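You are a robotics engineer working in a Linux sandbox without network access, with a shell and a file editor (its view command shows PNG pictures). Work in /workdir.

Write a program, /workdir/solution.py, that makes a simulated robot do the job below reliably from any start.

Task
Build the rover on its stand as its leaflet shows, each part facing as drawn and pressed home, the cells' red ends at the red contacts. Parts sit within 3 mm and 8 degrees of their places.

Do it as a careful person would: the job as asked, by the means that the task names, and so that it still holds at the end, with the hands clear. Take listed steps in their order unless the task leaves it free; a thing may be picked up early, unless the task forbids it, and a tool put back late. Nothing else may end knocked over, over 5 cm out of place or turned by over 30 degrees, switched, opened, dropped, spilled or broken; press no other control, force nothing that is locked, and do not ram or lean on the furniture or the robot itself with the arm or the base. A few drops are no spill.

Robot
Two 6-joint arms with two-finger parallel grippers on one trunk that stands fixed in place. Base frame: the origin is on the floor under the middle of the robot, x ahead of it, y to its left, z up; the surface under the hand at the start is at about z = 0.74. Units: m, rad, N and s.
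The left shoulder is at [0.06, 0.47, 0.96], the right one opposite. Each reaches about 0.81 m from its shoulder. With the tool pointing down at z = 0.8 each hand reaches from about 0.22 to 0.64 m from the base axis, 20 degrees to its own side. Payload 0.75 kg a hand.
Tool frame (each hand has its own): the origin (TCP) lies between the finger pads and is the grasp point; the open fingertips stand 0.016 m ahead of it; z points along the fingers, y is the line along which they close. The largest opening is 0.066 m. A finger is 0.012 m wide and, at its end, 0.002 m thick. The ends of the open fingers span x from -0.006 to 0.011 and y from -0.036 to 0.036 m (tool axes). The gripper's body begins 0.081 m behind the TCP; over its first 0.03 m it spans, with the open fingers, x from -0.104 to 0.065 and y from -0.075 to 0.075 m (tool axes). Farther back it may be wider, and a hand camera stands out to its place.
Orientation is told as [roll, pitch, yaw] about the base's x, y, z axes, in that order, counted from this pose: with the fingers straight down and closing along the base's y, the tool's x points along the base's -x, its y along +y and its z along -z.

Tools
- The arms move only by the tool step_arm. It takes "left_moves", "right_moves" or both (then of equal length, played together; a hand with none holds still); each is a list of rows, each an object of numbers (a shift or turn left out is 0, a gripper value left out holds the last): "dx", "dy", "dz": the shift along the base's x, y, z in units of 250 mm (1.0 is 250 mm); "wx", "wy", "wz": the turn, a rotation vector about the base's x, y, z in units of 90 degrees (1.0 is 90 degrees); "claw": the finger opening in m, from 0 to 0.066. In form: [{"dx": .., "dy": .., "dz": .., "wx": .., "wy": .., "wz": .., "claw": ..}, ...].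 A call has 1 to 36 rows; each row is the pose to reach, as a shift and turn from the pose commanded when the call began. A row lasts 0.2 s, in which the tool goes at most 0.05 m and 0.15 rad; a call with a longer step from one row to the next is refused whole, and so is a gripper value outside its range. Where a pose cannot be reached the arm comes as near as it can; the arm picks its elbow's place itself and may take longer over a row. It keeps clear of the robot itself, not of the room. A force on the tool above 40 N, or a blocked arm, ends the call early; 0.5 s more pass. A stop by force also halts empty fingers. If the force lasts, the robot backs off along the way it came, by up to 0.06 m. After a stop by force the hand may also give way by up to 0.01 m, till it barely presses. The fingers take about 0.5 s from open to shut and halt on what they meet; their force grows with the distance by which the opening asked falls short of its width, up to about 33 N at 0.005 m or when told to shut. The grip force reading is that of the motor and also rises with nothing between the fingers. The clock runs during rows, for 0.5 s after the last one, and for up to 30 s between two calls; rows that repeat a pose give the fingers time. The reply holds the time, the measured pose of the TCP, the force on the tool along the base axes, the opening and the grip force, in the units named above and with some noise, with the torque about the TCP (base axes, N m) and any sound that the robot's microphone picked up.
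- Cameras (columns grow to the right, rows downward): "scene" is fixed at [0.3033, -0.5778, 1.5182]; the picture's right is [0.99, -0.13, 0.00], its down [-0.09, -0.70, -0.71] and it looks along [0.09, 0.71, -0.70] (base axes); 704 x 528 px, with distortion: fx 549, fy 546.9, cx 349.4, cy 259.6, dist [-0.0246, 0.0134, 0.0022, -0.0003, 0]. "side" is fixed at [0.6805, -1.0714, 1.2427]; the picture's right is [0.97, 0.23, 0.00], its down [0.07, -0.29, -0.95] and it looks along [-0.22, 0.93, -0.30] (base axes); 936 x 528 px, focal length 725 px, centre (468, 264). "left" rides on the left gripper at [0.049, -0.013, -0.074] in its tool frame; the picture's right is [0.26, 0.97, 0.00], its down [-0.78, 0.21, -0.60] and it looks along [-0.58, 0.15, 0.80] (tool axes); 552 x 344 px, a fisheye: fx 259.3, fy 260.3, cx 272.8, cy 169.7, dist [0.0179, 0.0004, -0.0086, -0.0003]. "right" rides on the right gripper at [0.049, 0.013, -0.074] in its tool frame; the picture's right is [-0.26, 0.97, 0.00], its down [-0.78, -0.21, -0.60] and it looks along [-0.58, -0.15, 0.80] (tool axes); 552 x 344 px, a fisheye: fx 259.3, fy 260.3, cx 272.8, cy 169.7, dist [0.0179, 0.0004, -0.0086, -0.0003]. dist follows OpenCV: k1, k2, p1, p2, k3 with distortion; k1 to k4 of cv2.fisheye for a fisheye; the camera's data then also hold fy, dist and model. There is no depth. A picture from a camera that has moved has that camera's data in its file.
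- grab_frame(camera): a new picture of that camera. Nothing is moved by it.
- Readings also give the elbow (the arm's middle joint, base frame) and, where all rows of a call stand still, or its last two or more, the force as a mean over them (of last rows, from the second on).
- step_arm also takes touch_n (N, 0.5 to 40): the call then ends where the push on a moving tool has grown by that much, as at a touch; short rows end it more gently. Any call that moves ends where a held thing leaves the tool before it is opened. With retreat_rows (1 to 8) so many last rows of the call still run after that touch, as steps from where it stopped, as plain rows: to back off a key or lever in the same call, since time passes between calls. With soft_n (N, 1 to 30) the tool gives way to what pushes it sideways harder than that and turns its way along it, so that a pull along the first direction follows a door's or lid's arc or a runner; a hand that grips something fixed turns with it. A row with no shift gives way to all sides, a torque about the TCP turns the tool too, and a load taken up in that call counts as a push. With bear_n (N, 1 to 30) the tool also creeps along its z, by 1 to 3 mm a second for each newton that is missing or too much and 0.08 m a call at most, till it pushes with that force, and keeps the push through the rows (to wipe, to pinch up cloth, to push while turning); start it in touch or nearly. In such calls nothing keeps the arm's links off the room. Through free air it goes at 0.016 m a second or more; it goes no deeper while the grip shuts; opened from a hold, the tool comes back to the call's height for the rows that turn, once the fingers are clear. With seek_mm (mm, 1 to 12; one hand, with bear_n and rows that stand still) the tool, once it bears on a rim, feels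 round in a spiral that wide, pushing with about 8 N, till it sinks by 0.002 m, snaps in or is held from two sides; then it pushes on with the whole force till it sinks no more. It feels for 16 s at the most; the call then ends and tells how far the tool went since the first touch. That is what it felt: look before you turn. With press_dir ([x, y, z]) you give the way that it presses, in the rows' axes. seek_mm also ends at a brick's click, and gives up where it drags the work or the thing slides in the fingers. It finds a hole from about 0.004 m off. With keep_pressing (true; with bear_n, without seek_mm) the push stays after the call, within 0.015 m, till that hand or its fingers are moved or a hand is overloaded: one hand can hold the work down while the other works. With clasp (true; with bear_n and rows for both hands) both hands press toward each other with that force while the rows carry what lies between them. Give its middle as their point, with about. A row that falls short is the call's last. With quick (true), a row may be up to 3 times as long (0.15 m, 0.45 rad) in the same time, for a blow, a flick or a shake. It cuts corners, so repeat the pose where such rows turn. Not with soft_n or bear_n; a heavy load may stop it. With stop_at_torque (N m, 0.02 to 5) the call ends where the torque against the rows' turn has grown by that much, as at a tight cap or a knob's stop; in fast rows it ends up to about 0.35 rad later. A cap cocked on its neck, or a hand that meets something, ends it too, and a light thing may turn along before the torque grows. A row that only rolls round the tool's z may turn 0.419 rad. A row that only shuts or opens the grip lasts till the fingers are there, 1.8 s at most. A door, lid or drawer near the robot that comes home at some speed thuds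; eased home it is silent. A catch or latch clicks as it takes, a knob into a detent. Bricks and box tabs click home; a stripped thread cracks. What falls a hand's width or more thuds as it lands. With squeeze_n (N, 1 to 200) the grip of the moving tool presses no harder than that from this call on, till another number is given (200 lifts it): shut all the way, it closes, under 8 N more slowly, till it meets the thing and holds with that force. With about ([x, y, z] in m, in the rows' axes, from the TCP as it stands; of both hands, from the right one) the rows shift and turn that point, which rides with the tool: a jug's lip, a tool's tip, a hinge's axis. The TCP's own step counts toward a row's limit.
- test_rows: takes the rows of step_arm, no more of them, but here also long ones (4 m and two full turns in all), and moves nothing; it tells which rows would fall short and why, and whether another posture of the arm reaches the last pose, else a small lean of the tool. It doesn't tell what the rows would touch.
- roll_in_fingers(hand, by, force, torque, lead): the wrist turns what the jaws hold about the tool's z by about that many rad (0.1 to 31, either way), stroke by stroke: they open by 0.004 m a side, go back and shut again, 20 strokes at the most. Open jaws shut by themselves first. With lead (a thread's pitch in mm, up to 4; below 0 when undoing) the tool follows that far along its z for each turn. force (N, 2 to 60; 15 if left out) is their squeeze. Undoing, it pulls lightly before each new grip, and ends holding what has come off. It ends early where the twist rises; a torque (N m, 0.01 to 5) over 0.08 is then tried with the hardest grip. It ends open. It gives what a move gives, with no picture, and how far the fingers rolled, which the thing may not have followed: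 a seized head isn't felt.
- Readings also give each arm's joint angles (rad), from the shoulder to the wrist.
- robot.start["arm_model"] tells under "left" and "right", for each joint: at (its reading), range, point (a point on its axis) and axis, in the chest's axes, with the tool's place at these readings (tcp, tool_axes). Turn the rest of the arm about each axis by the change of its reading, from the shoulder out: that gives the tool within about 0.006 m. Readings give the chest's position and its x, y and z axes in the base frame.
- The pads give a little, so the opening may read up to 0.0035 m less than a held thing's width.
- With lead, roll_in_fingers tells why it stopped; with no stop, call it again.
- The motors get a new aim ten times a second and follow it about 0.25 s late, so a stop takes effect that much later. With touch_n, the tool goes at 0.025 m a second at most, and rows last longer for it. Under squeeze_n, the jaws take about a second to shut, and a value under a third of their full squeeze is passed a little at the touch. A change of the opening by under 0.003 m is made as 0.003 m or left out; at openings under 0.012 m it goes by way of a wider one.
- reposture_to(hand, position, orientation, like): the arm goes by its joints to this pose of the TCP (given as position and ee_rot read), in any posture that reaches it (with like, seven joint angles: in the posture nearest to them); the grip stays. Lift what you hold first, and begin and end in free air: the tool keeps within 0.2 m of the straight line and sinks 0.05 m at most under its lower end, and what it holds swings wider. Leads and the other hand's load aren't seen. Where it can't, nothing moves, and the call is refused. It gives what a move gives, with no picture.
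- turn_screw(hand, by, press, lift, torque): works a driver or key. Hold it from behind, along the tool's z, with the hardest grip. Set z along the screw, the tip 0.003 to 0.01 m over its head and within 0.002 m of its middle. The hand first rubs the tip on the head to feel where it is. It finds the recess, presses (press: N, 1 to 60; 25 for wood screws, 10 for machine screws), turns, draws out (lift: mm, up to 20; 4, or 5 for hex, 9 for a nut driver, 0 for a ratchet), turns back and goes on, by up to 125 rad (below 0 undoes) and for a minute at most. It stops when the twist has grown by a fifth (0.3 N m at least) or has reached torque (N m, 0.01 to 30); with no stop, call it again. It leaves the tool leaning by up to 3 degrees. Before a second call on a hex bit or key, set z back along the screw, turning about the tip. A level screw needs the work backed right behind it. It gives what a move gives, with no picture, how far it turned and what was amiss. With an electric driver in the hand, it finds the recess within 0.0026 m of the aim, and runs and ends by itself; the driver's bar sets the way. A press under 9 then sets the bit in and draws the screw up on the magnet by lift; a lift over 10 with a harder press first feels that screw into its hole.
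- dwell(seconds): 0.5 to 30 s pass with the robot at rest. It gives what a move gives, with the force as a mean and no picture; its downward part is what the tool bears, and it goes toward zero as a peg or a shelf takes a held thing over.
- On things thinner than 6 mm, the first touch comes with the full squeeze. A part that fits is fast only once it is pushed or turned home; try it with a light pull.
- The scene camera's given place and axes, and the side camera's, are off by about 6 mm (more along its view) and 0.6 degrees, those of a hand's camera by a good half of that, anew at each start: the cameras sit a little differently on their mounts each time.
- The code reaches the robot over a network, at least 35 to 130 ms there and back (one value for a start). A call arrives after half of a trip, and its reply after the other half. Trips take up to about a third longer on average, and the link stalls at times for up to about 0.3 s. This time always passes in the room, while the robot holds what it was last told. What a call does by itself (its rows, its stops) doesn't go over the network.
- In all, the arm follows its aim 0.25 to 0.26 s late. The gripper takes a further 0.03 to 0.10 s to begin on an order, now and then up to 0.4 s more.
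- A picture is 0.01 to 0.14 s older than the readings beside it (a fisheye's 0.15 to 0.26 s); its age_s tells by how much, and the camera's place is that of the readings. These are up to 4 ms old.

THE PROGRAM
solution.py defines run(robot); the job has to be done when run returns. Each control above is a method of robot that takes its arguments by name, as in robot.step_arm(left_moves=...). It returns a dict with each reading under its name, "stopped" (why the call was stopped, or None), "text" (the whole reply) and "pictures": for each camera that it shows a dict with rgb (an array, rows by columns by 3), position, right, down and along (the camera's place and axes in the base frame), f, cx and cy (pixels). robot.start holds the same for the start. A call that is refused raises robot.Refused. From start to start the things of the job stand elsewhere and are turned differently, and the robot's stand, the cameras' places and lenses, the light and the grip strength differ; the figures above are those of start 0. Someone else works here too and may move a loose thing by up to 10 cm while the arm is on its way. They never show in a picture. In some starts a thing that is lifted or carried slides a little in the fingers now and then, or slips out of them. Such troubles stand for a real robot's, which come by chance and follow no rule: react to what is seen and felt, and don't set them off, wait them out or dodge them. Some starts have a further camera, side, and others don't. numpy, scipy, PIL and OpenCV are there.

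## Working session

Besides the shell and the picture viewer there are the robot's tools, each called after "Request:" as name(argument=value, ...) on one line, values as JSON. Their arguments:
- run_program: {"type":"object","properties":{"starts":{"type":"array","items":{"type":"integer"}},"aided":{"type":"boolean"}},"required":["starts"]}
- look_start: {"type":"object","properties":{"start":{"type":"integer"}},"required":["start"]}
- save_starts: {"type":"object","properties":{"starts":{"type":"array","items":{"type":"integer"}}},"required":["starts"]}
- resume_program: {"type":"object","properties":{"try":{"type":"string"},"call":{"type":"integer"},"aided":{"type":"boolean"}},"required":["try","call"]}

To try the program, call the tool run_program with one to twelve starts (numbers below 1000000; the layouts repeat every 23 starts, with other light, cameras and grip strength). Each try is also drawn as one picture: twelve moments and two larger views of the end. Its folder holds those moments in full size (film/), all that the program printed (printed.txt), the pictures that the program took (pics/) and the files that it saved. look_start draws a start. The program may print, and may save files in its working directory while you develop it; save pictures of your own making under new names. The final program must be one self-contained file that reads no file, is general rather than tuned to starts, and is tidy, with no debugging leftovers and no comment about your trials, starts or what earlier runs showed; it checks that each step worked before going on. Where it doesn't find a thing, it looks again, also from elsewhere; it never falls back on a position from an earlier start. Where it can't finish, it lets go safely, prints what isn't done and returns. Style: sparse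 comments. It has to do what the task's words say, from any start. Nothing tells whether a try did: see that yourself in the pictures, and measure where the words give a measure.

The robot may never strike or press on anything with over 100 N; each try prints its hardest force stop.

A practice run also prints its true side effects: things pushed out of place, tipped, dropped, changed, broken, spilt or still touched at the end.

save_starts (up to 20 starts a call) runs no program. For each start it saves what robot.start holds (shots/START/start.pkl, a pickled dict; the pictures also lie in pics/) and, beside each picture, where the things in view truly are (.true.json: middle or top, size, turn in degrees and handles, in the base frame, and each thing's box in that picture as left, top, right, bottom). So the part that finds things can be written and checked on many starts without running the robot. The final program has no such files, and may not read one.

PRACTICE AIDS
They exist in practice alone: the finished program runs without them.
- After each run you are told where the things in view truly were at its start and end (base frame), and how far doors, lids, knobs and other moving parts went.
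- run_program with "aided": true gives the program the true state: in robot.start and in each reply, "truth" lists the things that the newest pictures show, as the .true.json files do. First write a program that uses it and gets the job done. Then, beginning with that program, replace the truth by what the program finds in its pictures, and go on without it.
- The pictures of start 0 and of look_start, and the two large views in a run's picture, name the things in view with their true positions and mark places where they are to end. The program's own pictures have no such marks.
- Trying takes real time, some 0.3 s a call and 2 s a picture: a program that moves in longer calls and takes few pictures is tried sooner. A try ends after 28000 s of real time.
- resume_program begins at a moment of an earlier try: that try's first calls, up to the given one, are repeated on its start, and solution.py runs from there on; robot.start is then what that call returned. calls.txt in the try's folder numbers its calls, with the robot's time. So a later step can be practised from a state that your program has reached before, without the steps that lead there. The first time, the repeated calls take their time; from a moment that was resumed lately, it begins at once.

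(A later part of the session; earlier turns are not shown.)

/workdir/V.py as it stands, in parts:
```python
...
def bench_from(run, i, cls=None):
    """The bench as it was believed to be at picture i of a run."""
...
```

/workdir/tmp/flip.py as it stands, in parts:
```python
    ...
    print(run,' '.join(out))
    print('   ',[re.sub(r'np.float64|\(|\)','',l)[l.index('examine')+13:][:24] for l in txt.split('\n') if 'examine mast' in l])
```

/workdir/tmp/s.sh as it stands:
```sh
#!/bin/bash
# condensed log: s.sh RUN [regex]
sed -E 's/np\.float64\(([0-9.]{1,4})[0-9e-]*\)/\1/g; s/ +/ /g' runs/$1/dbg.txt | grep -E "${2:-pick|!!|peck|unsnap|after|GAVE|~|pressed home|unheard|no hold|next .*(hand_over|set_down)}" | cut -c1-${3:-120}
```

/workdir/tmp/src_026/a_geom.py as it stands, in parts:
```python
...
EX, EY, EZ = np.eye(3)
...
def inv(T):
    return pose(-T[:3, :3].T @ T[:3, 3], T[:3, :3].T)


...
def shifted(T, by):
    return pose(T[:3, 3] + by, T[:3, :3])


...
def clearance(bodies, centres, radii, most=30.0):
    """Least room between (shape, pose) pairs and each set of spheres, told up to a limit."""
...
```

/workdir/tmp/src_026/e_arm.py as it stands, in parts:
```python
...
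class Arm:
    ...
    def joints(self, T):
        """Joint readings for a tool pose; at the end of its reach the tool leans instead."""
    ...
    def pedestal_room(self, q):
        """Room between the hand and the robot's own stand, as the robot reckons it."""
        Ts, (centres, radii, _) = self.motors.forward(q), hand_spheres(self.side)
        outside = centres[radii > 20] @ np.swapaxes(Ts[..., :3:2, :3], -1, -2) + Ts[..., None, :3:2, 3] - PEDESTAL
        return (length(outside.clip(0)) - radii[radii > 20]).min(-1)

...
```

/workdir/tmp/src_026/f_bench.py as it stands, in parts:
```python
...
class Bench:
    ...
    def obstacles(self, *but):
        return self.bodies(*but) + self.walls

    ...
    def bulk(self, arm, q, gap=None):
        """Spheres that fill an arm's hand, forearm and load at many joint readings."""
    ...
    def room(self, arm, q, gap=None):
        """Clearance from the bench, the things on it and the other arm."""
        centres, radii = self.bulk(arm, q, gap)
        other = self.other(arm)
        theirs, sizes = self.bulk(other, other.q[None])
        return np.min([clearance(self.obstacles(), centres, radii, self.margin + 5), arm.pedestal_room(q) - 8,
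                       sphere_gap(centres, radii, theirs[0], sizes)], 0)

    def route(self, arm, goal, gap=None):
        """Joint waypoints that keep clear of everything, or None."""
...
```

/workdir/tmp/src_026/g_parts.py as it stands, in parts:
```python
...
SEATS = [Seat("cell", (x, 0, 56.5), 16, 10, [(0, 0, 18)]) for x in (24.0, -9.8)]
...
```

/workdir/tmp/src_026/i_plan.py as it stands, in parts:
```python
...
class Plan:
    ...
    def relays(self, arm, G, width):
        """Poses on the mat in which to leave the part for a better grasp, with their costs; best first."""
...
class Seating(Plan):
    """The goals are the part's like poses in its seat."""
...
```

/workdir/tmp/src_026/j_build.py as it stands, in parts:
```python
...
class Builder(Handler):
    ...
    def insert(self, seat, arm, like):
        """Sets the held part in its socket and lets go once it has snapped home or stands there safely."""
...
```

Request:
run_program(starts=[99,103,107,108,109,110,113,104], aided=false)

```text
start 99: the program ran to its end; ended at 1573 s after 1036 calls; force stops 0; side effects: none; picture: runs/026_start99/film.png
truly, at the start (base frame, m): rover wheel middle [0.555, 0.239, 0.771], turned 0.0 degrees; rover wheel middle [0.555, 0.193, 0.771], turned 0.0 degrees; rover wheel middle [0.555, 0.147, 0.771], turned 0.0 degrees; rover wheel middle [0.555, 0.101, 0.771], turned 0.0 degrees; rover cell middle [0.347, 0.09, 0.753], turned -90.0 degrees; rover cell middle [0.387, 0.09, 0.753], turned -90.0 degrees; rover computer middle [0.46, 0.282, 0.748], turned 155.0 degrees; rover heat sink middle [0.316, -0.038, 0.748], turned 28.0 degrees; motor board middle [0.303, -0.419, 0.752], turned 98.0 degrees; rover fuse middle [0.51, -0.199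, 0.743], turned -111.0 degrees; rover lamp middle [0.36, 0.013, 0.752], turned -176.0 degrees; rover lamp middle [0.68, -0.364, 0.752], turned 144.0 degrees; laser scanner middle [0.389, -0.289, 0.757], turned -155.0 degrees; camera mast middle [0.691, -0.296, 0.749], turned 100.0 degrees; range sensor middle [0.3, -0.357, 0.747], turned -36.0 degrees; rover bumper middle [0.301, -0.265, 0.75], turned -102.0 degrees
truly, at the end (base frame, m): rover wheel middle [0.418, -0.013, 0.78], turned 0.0 degrees; rover wheel middle [0.522, -0.013, 0.78], turned 0.0 degrees; rover wheel middle [0.419, -0.127, 0.78], turned -180.0 degrees; rover wheel middle [0.523, -0.127, 0.78], turned 0.0 degrees; rover cell middle [0.453, -0.07, 0.805], turned -90.0 degrees; rover cell middle [0.487, -0.07, 0.805], turned -90.0 degrees; rover computer middle [0.47, -0.07, 0.829], turned -90.0 degrees; rover heat sink middle [0.476, -0.07, 0.832], turned 0.0 degrees; motor board middle [0.443, -0.07, 0.833], turned -90.0 degrees; rover fuse middle [0.527, -0.099, 0.806], turned -89.0 degrees; rover lamp middle [0.404, -0.101, 0.808], turned -167.0 degrees; rover lamp middle [0.404, -0.039, 0.808], turned 166.0 degrees; laser scanner middle [0.55, -0.07, 0.823], turned -144.0 degrees; camera mast middle [0.403, -0.07, 0.847], turned -90.0 degrees; range sensor middle [0.375, -0.07, 0.814], turned -90.0 degrees; rover bumper middle [0.358, -0.07, 0.806], turned 90.0 degrees
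t 1573 cpu 187 pics 223 calls 1036 seated 16 [] rss 485

start 103: the program ran to its end; ended at 1459 s after 943 calls; force stops 0; side effects: none; picture: runs/026_start103/film.png
truly, at the start (base frame, m): rover wheel middle [0.555, 0.289, 0.771], turned 0.0 degrees; rover wheel middle [0.555, 0.243, 0.771], turned 0.0 degrees; rover wheel middle [0.555, 0.197, 0.771], turned 0.0 degrees; rover wheel middle [0.555, 0.151, 0.771], turned 0.0 degrees; rover cell middle [0.347, 0.14, 0.753], turned -90.0 degrees; rover cell middle [0.387, 0.14, 0.753], turned -90.0 degrees; rover computer middle [0.464, 0.189, 0.748], turned 113.0 degrees; rover heat sink middle [0.513, 0.088, 0.748], turned -96.0 degrees; motor board middle [0.45, 0.075, 0.752], turned 76.0 degrees; rover fuse middle [0.592, -0.358, 0.746], turned 80.0 degrees; rover lamp middle [0.628, -0.203, 0.752], turned 161.0 degrees; rover lamp middle [0.405, -0.13, 0.752], turned -153.0 degrees; laser scanner middle [0.354, -0.125, 0.758], turned -71.0 degrees; camera mast middle [0.438, -0.443, 0.749], turned -146.0 degrees; range sensor middle [0.386, -0.192, 0.747], turned -165.0 degrees; rover bumper middle [0.321, -0.326, 0.75], turned 19.0 degrees
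truly, at the end (base frame, m): rover wheel middle [0.418, 0.037, 0.78], turned 0.0 degrees; rover wheel middle [0.522, 0.037, 0.78], turned 0.0 degrees; rover wheel middle [0.419, -0.077, 0.78], turned 0.0 degrees; rover wheel middle [0.523, -0.077, 0.78], turned -180.0 degrees; rover cell middle [0.453, -0.02, 0.805], turned -91.0 degrees; rover cell middle [0.487, -0.02, 0.805], turned -91.0 degrees; rover computer middle [0.471, -0.02, 0.829], turned -90.0 degrees; rover heat sink middle [0.477, -0.02, 0.832], turned -180.0 degrees; motor board middle [0.444, -0.02, 0.833], turned -90.0 degrees; rover fuse middle [0.528, -0.049, 0.806], turned -89.0 degrees; rover lamp middle [0.404, 0.011, 0.808], turned -174.0 degrees; rover lamp middle [0.405, -0.051, 0.808], turned 122.0 degrees; laser scanner middle [0.551, -0.02, 0.823], turned 165.0 degrees; camera mast middle [0.403, -0.02, 0.847], turned -90.0 degrees; range sensor middle [0.376, -0.02, 0.814], turned -90.0 degrees; rover bumper middle [0.359, -0.02, 0.806], turned 90.0 degrees
t 1458 cpu 174 pics 215 calls 943 seated 16 [] rss 477

start 107: the program ran to its end; ended at 1514 s after 948 calls; force stops 0; side effects: none; picture: runs/026_start107/film.png
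truly, at the start (base frame, m): rover wheel middle [0.555, 0.389, 0.771], turned 0.0 degrees; rover wheel middle [0.555, 0.343, 0.771], turned 0.0 degrees; rover wheel middle [0.555, 0.297, 0.771], turned 0.0 degrees; rover wheel middle [0.555, 0.251, 0.771], turned 0.0 degrees; rover cell middle [0.347, 0.24, 0.753], turned -90.0 degrees; rover cell middle [0.386, 0.24, 0.753], turned -89.0 degrees; rover computer middle [0.377, 0.389, 0.756], turned 62.0 degrees; rover heat sink middle [0.627, 0.374, 0.748], turned -41.0 degrees; motor board middle [0.447, 0.216, 0.752], turned -31.0 degrees; rover fuse middle [0.397, -0.247, 0.743], turned -97.0 degrees; rover lamp middle [0.624, -0.088, 0.752], turned 114.0 degrees; rover lamp middle [0.666, -0.274, 0.752], turned -86.0 degrees; laser scanner middle [0.566, 0.181, 0.758], turned -156.0 degrees; camera mast middle [0.622, -0.182, 0.749], turned 7.0 degrees; range sensor middle [0.631, 0.142, 0.747], turned -108.0 degrees; rover bumper middle [0.342, -0.031, 0.75], turned -78.0 degrees
truly, at the end (base frame, m): rover wheel middle [0.419, 0.137, 0.78], turned 0.0 degrees; rover wheel middle [0.523, 0.137, 0.78], turned 0.0 degrees; rover wheel middle [0.418, 0.023, 0.78], turned 0.0 degrees; rover wheel middle [0.522, 0.023, 0.78], turned 180.0 degrees; rover cell middle [0.453, 0.08, 0.805], turned -91.0 degrees; rover cell middle [0.487, 0.08, 0.806], turned -91.0 degrees; rover computer middle [0.47, 0.08, 0.829], turned -90.0 degrees; rover heat sink middle [0.476, 0.08, 0.832], turned 0.0 degrees; motor board middle [0.443, 0.08, 0.833], turned -90.0 degrees; rover fuse middle [0.527, 0.051, 0.806], turned -90.0 degrees; rover lamp middle [0.404, 0.049, 0.808], turned 146.0 degrees; rover lamp middle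 [0.405, 0.111, 0.808], turned -76.0 degrees; laser scanner middle [0.55, 0.08, 0.823], turned -144.0 degrees; camera mast middle [0.403, 0.08, 0.847], turned -90.0 degrees; range sensor middle [0.375, 0.08, 0.814], turned -90.0 degrees; rover bumper middle [0.358, 0.08, 0.806], turned -90.0 degrees
t 1514 cpu 166 pics 211 calls 948 seated 16 [] rss 483

start 108: the program ran to its end; ended at 1622 s after 1024 calls; force stops 0; side effects: none; picture: runs/026_start108/film.png
truly, at the start (base frame, m): rover wheel middle [0.555, 0.289, 0.771], turned 0.0 degrees; rover wheel middle [0.555, 0.243, 0.771], turned 0.0 degrees; rover wheel middle [0.555, 0.197, 0.771], turned 0.0 degrees; rover wheel middle [0.555, 0.151, 0.771], turned 0.0 degrees; rover cell middle [0.347, 0.14, 0.753], turned -90.0 degrees; rover cell middle [0.387, 0.14, 0.753], turned -90.0 degrees; rover computer middle [0.453, 0.278, 0.754], turned 97.0 degrees; rover heat sink middle [0.468, -0.093, 0.748], turned -118.0 degrees; motor board middle [0.298, -0.332, 0.752], turned -161.0 degrees; rover fuse middle [0.646, -0.411, 0.743], turned 5.0 degrees; rover lamp middle [0.624, -0.254, 0.752], turned 45.0 degrees; rover lamp middle [0.536, -0.235, 0.752], turned -169.0 degrees; laser scanner middle [0.691, -0.318, 0.758], turned 24.0 degrees; camera mast middle [0.384, -0.341, 0.749], turned 170.0 degrees; range sensor middle [0.629, -0.158, 0.747], turned -103.0 degrees; rover bumper middle [0.298, -0.016, 0.75], turned -93.0 degrees
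truly, at the end (base frame, m): rover wheel middle [0.418, 0.037, 0.78], turned 0.0 degrees; rover wheel middle [0.522, 0.037, 0.78], turned 0.0 degrees; rover wheel middle [0.419, -0.077, 0.78], turned -180.0 degrees; rover wheel middle [0.523, -0.077, 0.78], turned 0.0 degrees; rover cell middle [0.453, -0.02, 0.805], turned -90.0 degrees; rover cell middle [0.487, -0.02, 0.805], turned -90.0 degrees; rover computer middle [0.47, -0.02, 0.829], turned -90.0 degrees; rover heat sink middle [0.476, -0.02, 0.832], turned -90.0 degrees; motor board middle [0.443, -0.02, 0.833], turned -90.0 degrees; rover fuse middle [0.528, -0.049, 0.806], turned -89.0 degrees; rover lamp middle [0.404, 0.011, 0.808], turned 100.0 degrees; rover lamp middle [0.405, -0.051, 0.808], turned -46.0 degrees; laser scanner middle [0.55, -0.02, 0.823], turned 33.0 degrees; camera mast middle [0.403, -0.021, 0.847], turned -88.0 degrees; range sensor middle [0.375, -0.021, 0.814], turned -90.0 degrees; rover bumper middle [0.358, -0.021, 0.806], turned -89.0 degrees
t 1622 cpu 183 pics 228 calls 1024 seated 16 [] rss 486

start 109: the program ran to its end; ended at 1570 s after 972 calls; force stops 0; side effects: none; picture: runs/026_start109/film.png
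truly, at the start (base frame, m): rover wheel middle [0.555, 0.339, 0.771], turned 0.0 degrees; rover wheel middle [0.555, 0.293, 0.771], turned 0.0 degrees; rover wheel middle [0.555, 0.247, 0.771], turned 0.0 degrees; rover wheel middle [0.555, 0.201, 0.771], turned 0.0 degrees; rover cell middle [0.347, 0.19, 0.753], turned -90.0 degrees; rover cell middle [0.387, 0.19, 0.753], turned -90.0 degrees; rover computer middle [0.458, 0.395, 0.748], turned 39.0 degrees; rover heat sink middle [0.388, 0.105, 0.748], turned 129.0 degrees; motor board middle [0.741, -0.23, 0.752], turned 127.0 degrees; rover fuse middle [0.594, 0.123, 0.743], turned 38.0 degrees; rover lamp middle [0.519, -0.236, 0.752], turned 123.0 degrees; rover lamp middle [0.394, -0.076, 0.752], turned 45.0 degrees; laser scanner middle [0.544, -0.139, 0.762], turned -22.0 degrees; camera mast middle [0.37, -0.184, 0.756], turned 109.0 degrees; range sensor middle [0.661, -0.27, 0.747], turned -50.0 degrees; rover bumper middle [0.291, -0.025, 0.75], turned 118.0 degrees
truly, at the end (base frame, m): rover wheel middle [0.418, 0.087, 0.78], turned 0.0 degrees; rover wheel middle [0.522, 0.087, 0.78], turned 0.0 degrees; rover wheel middle [0.418, -0.027, 0.78], turned 0.0 degrees; rover wheel middle [0.522, -0.027, 0.78], turned 0.0 degrees; rover cell middle [0.453, 0.03, 0.805], turned -91.0 degrees; rover cell middle [0.487, 0.03, 0.805], turned -91.0 degrees; rover computer middle [0.47, 0.03, 0.829], turned -90.0 degrees; rover heat sink middle [0.476, 0.03, 0.832], turned 90.0 degrees; motor board middle [0.443, 0.03, 0.833], turned -90.0 degrees; rover fuse middle [0.527, 0.0, 0.807], turned -91.0 degrees; rover lamp middle [0.404, 0.061, 0.808], turned -61.0 degrees; rover lamp middle [0.404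, -0.001, 0.808], turned 30.0 degrees; laser scanner middle [0.55, 0.03, 0.823], turned -65.0 degrees; camera mast middle [0.402, 0.03, 0.847], turned -91.0 degrees; range sensor middle [0.375, 0.03, 0.814], turned -90.0 degrees; rover bumper middle [0.358, 0.03, 0.806], turned -90.0 degrees
t 1570 cpu 168 pics 210 calls 972 seated 16 [] rss 458

start 110: the program ran to its end; ended at 1467 s after 965 calls; force stops 0; side effects: none; picture: runs/026_start110/film.png
truly, at the start (base frame, m): rover wheel middle [0.555, 0.339, 0.771], turned 0.0 degrees; rover wheel middle [0.555, 0.293, 0.771], turned 0.0 degrees; rover wheel middle [0.555, 0.247, 0.771], turned 0.0 degrees; rover wheel middle [0.555, 0.201, 0.771], turned 0.0 degrees; rover cell middle [0.347, 0.19, 0.753], turned -90.0 degrees; rover cell middle [0.387, 0.19, 0.753], turned -90.0 degrees; rover computer middle [0.693, 0.384, 0.748], turned 131.0 degrees; rover heat sink middle [0.505, 0.383, 0.748], turned -12.0 degrees; motor board middle [0.603, 0.08, 0.752], turned -93.0 degrees; rover fuse middle [0.509, -0.275, 0.743], turned -157.0 degrees; rover lamp middle [0.329, -0.101, 0.752], turned 165.0 degrees; rover lamp middle [0.428, -0.177, 0.752], turned 30.0 degrees; laser scanner middle [0.499, -0.068, 0.758], turned 60.0 degrees; camera mast middle [0.617, -0.075, 0.751], turned -88.0 degrees; range sensor middle [0.434, -0.353, 0.747], turned 38.0 degrees; rover bumper middle [0.328, 0.099, 0.75], turned -13.0 degrees
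truly, at the end (base frame, m): rover wheel middle [0.417, 0.087, 0.78], turned 0.0 degrees; rover wheel middle [0.521, 0.087, 0.78], turned 0.0 degrees; rover wheel middle [0.418, -0.027, 0.78], turned -180.0 degrees; rover wheel middle [0.522, -0.027, 0.78], turned 0.0 degrees; rover cell middle [0.453, 0.03, 0.805], turned -91.0 degrees; rover cell middle [0.487, 0.03, 0.805], turned -89.0 degrees; rover computer middle [0.47, 0.03, 0.829], turned -90.0 degrees; rover heat sink middle [0.476, 0.03, 0.832], turned 1.0 degrees; motor board middle [0.443, 0.03, 0.833], turned -90.0 degrees; rover fuse middle [0.527, 0.002, 0.806], turned -90.0 degrees; rover lamp middle [0.404, -0.001, 0.808], turned 11.0 degrees; rover lamp middle [0.403, 0.061, 0.808], turned -29.0 degrees; laser scanner middle [0.55, 0.03, 0.823], turned 85.0 degrees; camera mast middle [0.402, 0.03, 0.847], turned -90.0 degrees; range sensor middle [0.375, 0.03, 0.814], turned -90.0 degrees; rover bumper middle [0.358, 0.029, 0.806], turned -90.0 degrees
t 1467 cpu 170 pics 218 calls 965 seated 16 [] rss 475

start 113: the program ran to its end; ended at 1464 s after 965 calls; force stops 0; side effects: none; picture: runs/026_start113/film.png
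truly, at the start (base frame, m): rover wheel middle [0.555, 0.289, 0.771], turned 0.0 degrees; rover wheel middle [0.555, 0.243, 0.771], turned 0.0 degrees; rover wheel middle [0.555, 0.197, 0.771], turned 0.0 degrees; rover wheel middle [0.555, 0.151, 0.771], turned 0.0 degrees; rover cell middle [0.347, 0.14, 0.753], turned -90.0 degrees; rover cell middle [0.387, 0.14, 0.753], turned -90.0 degrees; rover computer middle [0.468, 0.277, 0.748], turned 24.0 degrees; rover heat sink middle [0.333, 0.283, 0.748], turned 142.0 degrees; motor board middle [0.47, -0.096, 0.752], turned 119.0 degrees; rover fuse middle [0.473, 0.065, 0.743], turned 55.0 degrees; rover lamp middle [0.499, -0.352, 0.752], turned -153.0 degrees; rover lamp middle [0.283, -0.16, 0.752], turned -155.0 degrees; laser scanner middle [0.527, -0.228, 0.758], turned -164.0 degrees; camera mast middle [0.442, -0.177, 0.751], turned -13.0 degrees; range sensor middle [0.309, -0.377, 0.747], turned 155.0 degrees; rover bumper middle [0.307, -0.074, 0.75], turned -90.0 degrees
truly, at the end (base frame, m): rover wheel middle [0.419, 0.037, 0.78], turned 0.0 degrees; rover wheel middle [0.523, 0.037, 0.78], turned 0.0 degrees; rover wheel middle [0.418, -0.077, 0.78], turned 180.0 degrees; rover wheel middle [0.522, -0.077, 0.78], turned 180.0 degrees; rover cell middle [0.453, -0.02, 0.805], turned -91.0 degrees; rover cell middle [0.487, -0.02, 0.805], turned -91.0 degrees; rover computer middle [0.47, -0.02, 0.829], turned -90.0 degrees; rover heat sink middle [0.476, -0.02, 0.832], turned 0.0 degrees; motor board middle [0.443, -0.02, 0.833], turned -90.0 degrees; rover fuse middle [0.527, -0.05, 0.806], turned -92.0 degrees; rover lamp middle [0.405, 0.011, 0.808], turned 139.0 degrees; rover lamp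 middle [0.404, -0.051, 0.808], turned -26.0 degrees; laser scanner middle [0.55, -0.02, 0.823], turned -63.0 degrees; camera mast middle [0.403, -0.02, 0.847], turned -90.0 degrees; range sensor middle [0.375, -0.02, 0.814], turned -90.0 degrees; rover bumper middle [0.358, -0.02, 0.806], turned -90.0 degrees
t 1464 cpu 174 pics 213 calls 965 seated 16 [] rss 488

start 104: the program ran to its end; ended at 1634 s after 1043 calls; force stops 0; side effects: none; picture: runs/026_start104/film.png
truly, at the start (base frame, m): rover wheel middle [0.555, 0.439, 0.771], turned 0.0 degrees; rover wheel middle [0.555, 0.393, 0.771], turned 0.0 degrees; rover wheel middle [0.555, 0.347, 0.771], turned 0.0 degrees; rover wheel middle [0.555, 0.301, 0.771], turned 0.0 degrees; rover cell middle [0.347, 0.29, 0.753], turned -90.0 degrees; rover cell middle [0.387, 0.29, 0.753], turned -90.0 degrees; rover computer middle [0.412, 0.49, 0.748], turned 168.0 degrees; rover heat sink middle [0.294, 0.213, 0.748], turned 133.0 degrees; motor board middle [0.422, 0.03, 0.752], turned 77.0 degrees; rover fuse middle [0.451, 0.014, 0.744], turned -147.0 degrees; rover lamp middle [0.406, -0.115, 0.752], turned -122.0 degrees; rover lamp middle [0.685, -0.132, 0.752], turned -85.0 degrees; laser scanner middle [0.312, -0.143, 0.758], turned -178.0 degrees; camera mast middle [0.336, -0.048, 0.749], turned -50.0 degrees; range sensor middle [0.598, -0.023, 0.75], turned 29.0 degrees; rover bumper middle [0.321, 0.058, 0.75], turned -16.0 degrees
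truly, at the end (base frame, m): rover wheel middle [0.418, 0.187, 0.78], turned 0.0 degrees; rover wheel middle [0.522, 0.187, 0.78], turned 0.0 degrees; rover wheel middle [0.418, 0.073, 0.78], turned 0.0 degrees; rover wheel middle [0.522, 0.073, 0.78], turned 0.0 degrees; rover cell middle [0.453, 0.13, 0.805], turned -90.0 degrees; rover cell middle [0.487, 0.13, 0.805], turned -90.0 degrees; rover computer middle [0.47, 0.13, 0.829], turned -89.0 degrees; rover heat sink middle [0.476, 0.13, 0.832], turned -89.0 degrees; motor board middle [0.443, 0.129, 0.833], turned -90.0 degrees; rover fuse middle [0.527, 0.101, 0.806], turned -89.0 degrees; rover lamp middle [0.404, 0.099, 0.808], turned 116.0 degrees; rover lamp middle [0.404, 0.161, 0.808], turned -63.0 degrees; laser scanner middle [0.55, 0.13, 0.823], turned -123.0 degrees; camera mast middle [0.403, 0.13, 0.847], turned -89.0 degrees; range sensor middle [0.375, 0.13, 0.814], turned -91.0 degrees; rover bumper middle [0.358, 0.13, 0.806], turned 91.0 degrees
t 1634 cpu 202 pics 247 calls 1043 seated 16 [] rss 617
```

```bash
cd /workdir; for r in runs/026*; do echo "== $r"; tmp/s.sh $(basename $r) "!!|GAVE|~ stop|rake|thud|pop|stroke|heard: [^s]|peck .* [12]$|unsnapped|pressed home|no hold" 150; done
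```

```text
== runs/026_start103
 855 c561 p134 !! the range sensor isn't between the fingers
1214 c788 p182 !! no free way for the arm
== runs/026_start104
 218 c129 p39 !! the fuse can't be reached
 227 c133 p41 !! the fuse can't be reached
 842 c547 p136 rake range sensor [ 134.6 -152. 10. ] [(None, 25.0), ('mast', 11.6)]
 868 c565 p140 next mast right [('stroke', 11.3), ('hand_over', 22.8), ('set_down', 16.9)]
 885 c575 p141 stroke mast right [ 33.6 -125.6 0. ] height 4.1
 910 c585 p143 rake range sensor [ 180.8 -256.4 7.9] [(None, 25.0), ('mast', 0.0)]
 910 c585 p143 next mast right [('stroke', 10.7), ('set_down', 15.5)]
 930 c597 p144 stroke mast right [ 25.9 -96.6 0. ] height -0.9
 951 c607 p147 !! the range sensor isn't where it was seen
== runs/026_start107
 484 c309 p75 ~ stopped in row 4 (left hand): the held thing left the tool; the commanded pose is now the measured one stopped in row 4 (left hand): t
 486 c309 p75 !! the arm was stopped on its way
 486 c310 p76 !! the computer has slipped out
1049 c670 p152 !! the mast sat askew in the fingers
== runs/026_start108
 255 c148 p42 !! the fuse sat askew in the fingers
 280 c163 p45 !! the fuse isn't between the fingers
 291 c169 p48 !! the fuse isn't where it was seen
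== runs/026_start109
 244 c137 p39 !! the fuse can't be reached
 527 c310 p74 ~ None heard: pop
 533 c313 p76 unsnapped lamp [ 0.4 0.1 1.8 0.4 -0. -0.6]
 572 c337 p83 pressed home lamp True 0.9
== runs/026_start110
 814 c526 p126 !! the bumper isn't where it was seen
 925 c599 p141 unsnapped bumper [ 0. 0.7 2.2 0.5 1. -1. ]
 987 c645 p150 pressed home bumper True 1.9
== runs/026_start113
 187 c109 p34 !! the cell doesn't reach its seat as it is held
== runs/026_start99
 997 c661 p146 !! the range sensor isn't between the fingers
1342 c882 p190 !! no free way for the arm
```

View /workdir/runs/026_start104/film.png

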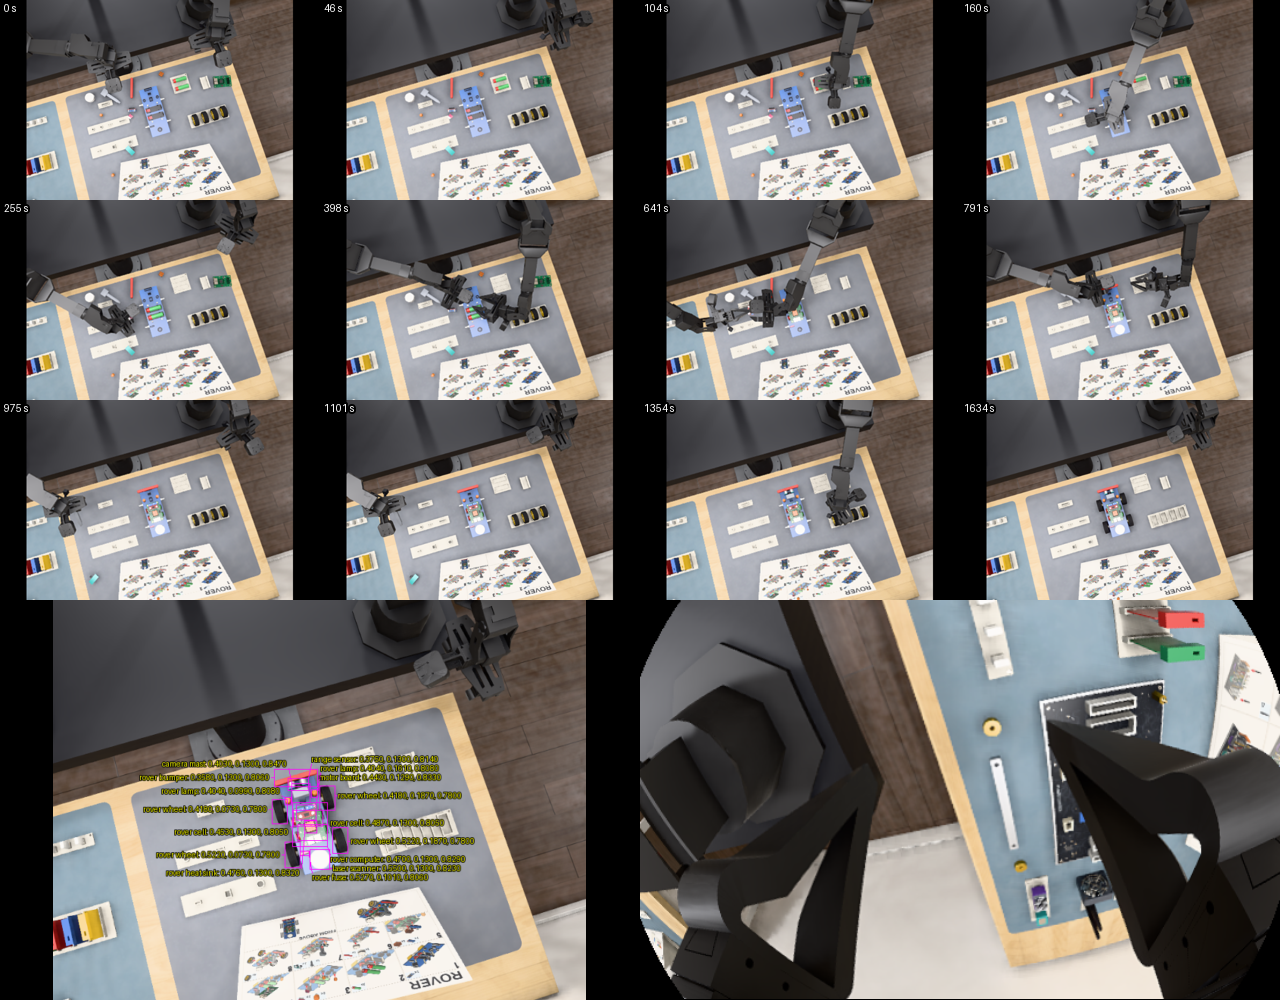

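```bash
cd /workdir; c(){ grep -n "" runs/026_start$1/dbg.txt | grep -v "  feel\|  press\|  eyes\|  lift" | sed 's/np.float64//g' | grep -B$3 -A$4 -- "$2" | cut -d: -f2- | cut -c1-190; echo; }; c 103 "isn't between" 5 6; c 99 "isn't between" 5 6; c 103 "no free way" 4 3; c 99 "no free way" 4 3;  c 113 "doesn't reach" 7 6; grep -B16 -A8 "pop" runs/026_start109/dbg.txt | cut -c1-170
```

```text
 819 c540 p131 after bumper True 1 1.32 [-0.1  0.8 -0.5] 0.4 w [8.2] rss 468
 831 c545 p133 examine range sensor [1.4 1.4 1.3] [(1.1837039127282656)] ((1.5034299306537229), (0.1085330830513239))
 831 c545 p133 lies range sensor 183.8 111.5 0
 831 c545 p133 pick range sensor right cost 8.3 (0, 0) 10.0 [-1.   0.   0.3] [2.3 0.  4.8] sunk 0.9 
 852 c559 p134 closed range sensor [ 0.4 -1.3] gap 0.0 of 10.0 23.1
 855 c561 p134 !! the range sensor isn't between the fingers
 860 c565 p136 examine range sensor [1.5 1.5 1.4] [(0.6507525035165349)] ((12.308019136931751), (0.13068308515814372))
 860 c565 p136 lies range sensor 172.3 107.8 0
 860 c565 p136 pick range sensor right cost 8.3 (0, 0) 10.0 [-0.9  0.   0.5] [2.1 0.  4.2] sunk 0.9 
 881 c577 p137 closed range sensor [-0.8 -0.4] gap 9.0 of 10.0 29.7
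 883 c579 p138 grip range sensor 0.41 gap 9.0 [-1.8  0.1 -0.1  0.1  0.9  0.5] 
 883 c579 p138 next range sensor right [('finish', inf), ('hand_over', 7.9)]

 969 c645 p143 after bumper True 2 1.49 [-0.5  0.2  0.6] 1.8 w [7.9 7. ] rss 485
 982 c650 p145 examine range sensor [1.5 1.4 1.4] [(1.2305445652490177)] ((1.1316801732678519), (0.044168445732468774))
 982 c650 p145 lies range sensor 303.1 101.8 0
 982 c650 p145 pick range sensor right cost 8.4 (0, 0) 10.0 [-1.   0.   0.3] [2.3 0.  4.8] sunk 0.9 
 994 c659 p146 closed range sensor [-1.7 -2.2] gap 0.0 of 10.0 24.9
 997 c661 p146 !! the range sensor isn't between the fingers
1002 c665 p148 examine range sensor [1.5 1.5 1.5] [(0.842787516226537)] ((11.894231723144209), (0.13253333109392385))
1002 c665 p148 lies range sensor 312.9 105.5 0
1002 c665 p148 pick range sensor right cost 8.5 (0, 0) 10.0 [-0.9  0.   0.5] [2.1 0.  4.2] sunk 0.4 
1019 c676 p149 closed range sensor [-0.8  1.7] gap 8.8 of 10.0 33.0
1021 c678 p150 grip range sensor 0.29 gap 8.8 [-2.3  0.  -0.1  0.   0.  -0.6] 
1021 c678 p150 next range sensor right [('finish', inf), ('hand_over', 8.1)]

1198 c776 p180 pick wheel left cost 6.9 (0, 0) 55.4 [ 0.2 -0.7  0.7] [0. 0. 0.] sunk -0.4 
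1212 c786 p181 closed wheel [-0.2 -0.1] gap 53.9 of 55.4 30.2
1214 c788 p182 grip wheel 1.31 gap 53.9 [-0.4  0.1 -0.5  0.  -0.3  0.4] 
1214 c788 p182 next wheel left [('finish', inf), ('hand_over', 7.7), ('set_down', 6.4)]
1214 c788 p182 !! no free way for the arm
1214 c789 p183 grip wheel 1.33 gap 53.9 [ 0.1 -0.  -0.2 -0.2  0.1 -0.2] 
1214 c789 p183 next wheel left [('finish', inf), ('hand_over', 8.0), ('set_down', 5.6)]
1229 c792 p184 grip wheel 1.21 gap 54.2 [ 0.1 -0.  -0.2 -0.   0.2 -0.3] 

1325 c869 p188 pick wheel left cost 6.8 (0, 0) 55.4 [ 0.6 -0.7  0.4] [0. 0. 0.] sunk -0.2 
1341 c880 p189 closed wheel [-1.1  0.5] gap 53.2 of 55.4 32.4
1342 c882 p190 grip wheel 1.31 gap 53.2 [ 0.6 -0.  -0.  -0.1 -0.4  0. ] 
1342 c882 p190 next wheel left [('finish', inf), ('hand_over', 7.7), ('set_down', 5.8)]
1342 c882 p190 !! no free way for the arm
1342 c883 p191 grip wheel 1.32 gap 53.2 [ 0.1 -0.  -0.1  0.  -0.   0.1] 
1342 c883 p191 next wheel left [('finish', inf), ('hand_over', 8.0), ('set_down', 6.0)]
1360 c886 p192 grip wheel 1.21 gap 53.2 [-0.  -0.  -0.2  0.4  0.2  0.1] 

 154 c88 p29 lies cell 198.1 0.8 0
 154 c88 p29 pick cell left cost 2.1 (0, 0) 18.0 [ 0.3  0.  -1. ] [-0.9 -0.  12.5] sunk 0.4 
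 170 c100 p30 closed cell [0.9 1.3] gap 16.9 of 18.0 31.8
 172 c102 p31 grip cell 1.44 gap 16.9 [-0.7  0.  -0.5 -0.7  3.  -0.2] 
 172 c102 p31 next cell left [('finish', 0.9)]
 177 c104 p32 grip cell 1.21 gap 16.9 [ 0.1 -0.  -0.1 -0.5 -0.8 -0. ] 
 187 c109 p34 watch cell 0.95 gap 16.9 [ 1.  -0.3 -1.1 -3.5 -1.7  0.1] 
 187 c109 p34 !! the cell doesn't reach its seat as it is held
 187 c110 p35 grip cell 1.31 gap 16.9 [-0.4  0.2  0.5 -0.1  0.6 -0.1] 
 187 c110 p35 next cell left [('finish', 1.9)]
 195 c113 p36 grip cell 1.10 gap 16.9 [-0.2  0.2  0.3 -0.1 -0.5  0.1] 
 201 c117 p38 watch cell 0.86 gap 16.9 [ 0.2 -0.1 -0.2  1.1 -0.4 -0.1] 
 201 c117 p38 peck cell 0
 211 c127 p38   ~ None heard: snap

 467 c271 p65 slid 0.5
 467 c273 p67 after lamp True 2 0.92 [ 0.2 -0.2  0. ] 0.3 w [7.5 7.6] rss 458
 478 c278 p69 examine lamp [1. 1. 1.] [np.float64(0.7105453258485819)] (np.float64(1.5376442839426752), np.float64(0.016801340850737808))
 478 c278 p69 lies lamp 322.1 0.5 0
 478 c278 p69 pick lamp right cost 0.6 (0, 0) 14.0 [ 0.1  0.2 -1. ] [ 0.  0. 17.] sunk -0.4 
 497 c291 p70 closed lamp [-0.6  3.3] gap 12.6 of 14.0 32.9
 499 c293 p71 grip lamp 0.83 gap 12.6 [-0.3  0.1  0.2 -0.4 -0.3  0.1] 
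 499 c293 p71 next lamp right [('finish', 0.5)]
 509 c296 p72 grip lamp 0.83 gap 12.6 [ 0.   0.   0.2 -0.2  0.6  0.1] 
 515 c298 p72   eyes 206.73055756046753 106.63473354660438
 515 c300 p74 watch lamp 0.68 gap 12.6 [ 0.5 -0.3 -0.8  0.9  0.1 -0.5] 
 515 c300 p74 peck lamp 0
 522 c306 p74   feel [ 0.2 -0.   1. ] push 7.0 [1.9 3.2 8.7]
 524 c307 p74   press [ 0.1  0.2 -0. ] push 6.1 [-0.8 -2.5  7.8] 0
 524 c308 p74   ~ None heard: snap
 526 c308 p74   press [ 0.2  0.2 -0.7] push 17.2 [ 0.3  1.6 18.9] 1
 527 c310 p74   ~ None heard: pop
 533 c311 p74   eyes 205.63268766154712 88.39252448327797
 533 c312 p75 slid 0.4
 533 c313 p76 watch lamp 0.43 gap 12.6 [ 0.2  0.2 -0.  -0.1  0.4  0.1] 
 533 c313 p76 unsnapped lamp [ 0.4  0.1  1.8  0.4 -0.  -0.6]
 537 c318 p79 after lamp False 2 0.81 [ 0.1 -0.2  1. ] 1.0 w [6.7 7.6] rss 458
 549 c323 p81 examine lamp [0.7 0.7 0.7] [np.float64(0.44914865039103813)] (np.float64(0.6483506913943928), np.float64(0.05355570089713753))
 549 c323 p81 lies lamp 1.1 0.4 0
 558 c326 p82 touch left [-58.5  30.8  80.3] [-0.1  0.  -1. ] cost 0.1 gap 0.0
```

```bash
cd /workdir; cat > tmp/nf.py <<'E'
import sys; sys.path.insert(0,'/workdir')
from V import *
L,b=bench_from(sys.argv[1],int(sys.argv[2])); part=[p for p in b.parts if p.holder][0]; arm=part.holder; part.width=55.4
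seat=[s for s in SEATS if not any(p.seat is s for p in b.parts)][0]
for k in range(4):
    plan=Seating(b,part,seat); G=inv(part.grip)
    for cost,T in plan.relays(arm,G,part.width)[:2]:
        q=arm.joints(shifted(T,30*EZ)@G); t=time.time(); r=b.route(arm,q)
        print('%.1f'%cost,T[:3,3],'q',arm.q,q,'room',b.room(arm,arm.q[None]),b.room(arm,q[None]),r is not None and len(r),'%.1fs'%(time.time()-t))
E
OMP_NUM_THREADS=1 python tmp/nf.py 026_start103 182 & OMP_NUM_THREADS=1 python tmp/nf.py 026_start99 190 > tmp/o2.txt; wait; cat tmp/o2.txt
```

```text
5.8 [-122.92 -136.61   10.  ] q [0.24 0.77 1.47 1.07 0.84 1.1 ] [ 1.29  1.04  0.97 -0.8   0.6   1.25] room [9.88] [22.57] 4 1.1s
5.9 [-109.73  -90.52   10.  ] q [0.24 0.77 1.47 1.07 0.84 1.1 ] [ 1.31  1.08  0.88 -0.83  0.95  1.57] room [9.88] [-1.22] 4 4.2s
6.3 [-135.15 -131.89   10.  ] q [0.24 0.77 1.47 1.07 0.84 1.1 ] [ 1.28  0.97  1.12 -0.84  0.45  1.21] room [9.88] [21.8] 4 3.8s
5.7 [-111.17  -71.62   10.  ] q [0.24 0.77 1.47 1.07 0.84 1.1 ] [ 1.31  1.03  1.   -0.86  0.95  1.65] room [9.88] [-4.15] 4 3.7s
5.8 [-109.5  -122.22   10.  ] q [0.24 0.77 1.47 1.07 0.84 1.1 ] [ 1.29  1.09  0.86 -0.81  0.78  1.38] room [9.88] [13.41] 4 1.8s
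5.6 [-102.05   77.1    10.  ] q [0.34 0.86 1.28 0.94 0.91 1.29] [ 1.18  0.69  1.73 -1.43  0.53  1.95] room [10.46] [6.12] False 3.9s
5.6 [-102.05   77.1    10.  ] q [0.34 0.86 1.28 0.94 0.91 1.29] [ 0.76  0.76  1.58  1.15  0.75 -1.97] room [10.46] [9.4] 4 3.2s
6.7 [  3.81 187.21  10.  ] q [0.34 0.86 1.28 0.94 0.91 1.29] [ 0.99  1.    1.08 -0.82  1.36  2.03] room [10.46] [25.] 5 0.1s
6.7 [  3.81 187.21  10.  ] q [0.34 0.86 1.28 0.94 0.91 1.29] [ 0.47  0.72  1.66  1.21  0.72 -2.02] room [10.46] [21.45] 3 0.1s
5.6 [-99.33  79.19  10.  ] q [0.34 0.86 1.28 0.94 0.91 1.29] [ 0.74  0.8   1.5   1.06  0.86 -1.98] room [10.46] [12.5] 4 1.7s
6.3 [-119.89   66.58   10.  ] q [0.34 0.86 1.28 0.94 0.91 1.29] [ 0.84  0.7   1.71  1.35  0.56 -1.99] room [10.46] [8.97] 4 3.3s
6.2 [ -9.67 124.32  10.  ] q [0.34 0.86 1.28 0.94 0.91 1.29] [ 0.56  0.88  1.33  0.98  0.95 -1.91] room [10.46] [25.] 3 0.0s
6.3 [-12.48 141.92  10.  ] q [0.34 0.86 1.28 0.94 0.91 1.29] [ 0.53  0.94  1.19  0.88  1.17 -1.99] room [10.46] [25.] 3 0.0s
```

```bash
cd /workdir; cat >> tmp/nf.py <<'E'
        c,rad=b.bulk(arm,q[None]); rooms=[clearance([o],c,rad)[0] for o in b.obstacles()]; j=int(np.argmin(rooms)); o=b.obstacles()[j]
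        each=clearance([o],c[0][:,None],np.zeros(1),100)-rad; i=each.argmin()
        print('     worst',j,o[1][:3,3],'%.1f'%rooms[j],'sphere',i,'of',len(rad),c[0,i],rad[i],'ped',arm.pedestal_room(q),'tool z',(T@G)[:3,2])
E
OMP_NUM_THREADS=1 python tmp/nf.py 026_start103 182
```

```text
5.8 [-122.92 -136.61   10.  ] q [0.24 0.77 1.47 1.07 0.84 1.1 ] [ 1.29  1.04  0.97 -0.8   0.6   1.25] room [9.88] [22.57] 4 1.1s
     worst 14 [-104.04    0.     55.05] 22.6 sphere 63 of 160 [-136.18  -72.99   77.05] 13.53 ped 47.46380429528418 tool z [ 0.58 -0.41 -0.71]
5.9 [-109.73  -90.52   10.  ] q [0.24 0.77 1.47 1.07 0.84 1.1 ] [ 1.31  1.08  0.88 -0.83  0.95  1.57] room [9.88] [-1.22] 4 4.5s
     worst 14 [-104.04    0.     55.05] -1.2 sphere 41 of 160 [-113.17  -53.28   63.15] 6.985 ped 47.097283694685316 tool z [ 0.69 -0.13 -0.71]
6.3 [-135.15 -131.89   10.  ] q [0.24 0.77 1.47 1.07 0.84 1.1 ] [ 1.28  0.97  1.12 -0.84  0.45  1.21] room [9.88] [21.8] 4 3.5s
     worst 14 [-104.04    0.     55.05] 21.8 sphere 61 of 160 [-134.14  -72.15   84.77] 13.53 ped 42.543727905763745 tool z [ 0.52 -0.48 -0.71]
5.7 [-111.17  -71.62   10.  ] q [0.24 0.77 1.47 1.07 0.84 1.1 ] [ 1.31  1.03  1.   -0.86  0.95  1.65] room [9.88] [-4.15] 4 3.7s
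     worst 0 [0.21 0.   0.  ] -4.2 sphere 29 of 160 [-109.09  -39.44   51.88] 4.15 ped 45.134399391751614 tool z [ 0.7  -0.1  -0.71]
5.8 [-109.5  -122.22   10.  ] q [0.24 0.77 1.47 1.07 0.84 1.1 ] [ 1.29  1.09  0.86 -0.81  0.78  1.38] room [9.88] [13.41] 4 1.7s
     worst 14 [-104.04    0.     55.05] 13.4 sphere 55 of 160 [-119.81  -71.83   73.98] 11.5 ped 52.101439182346994 tool z [ 0.65 -0.28 -0.71]
```

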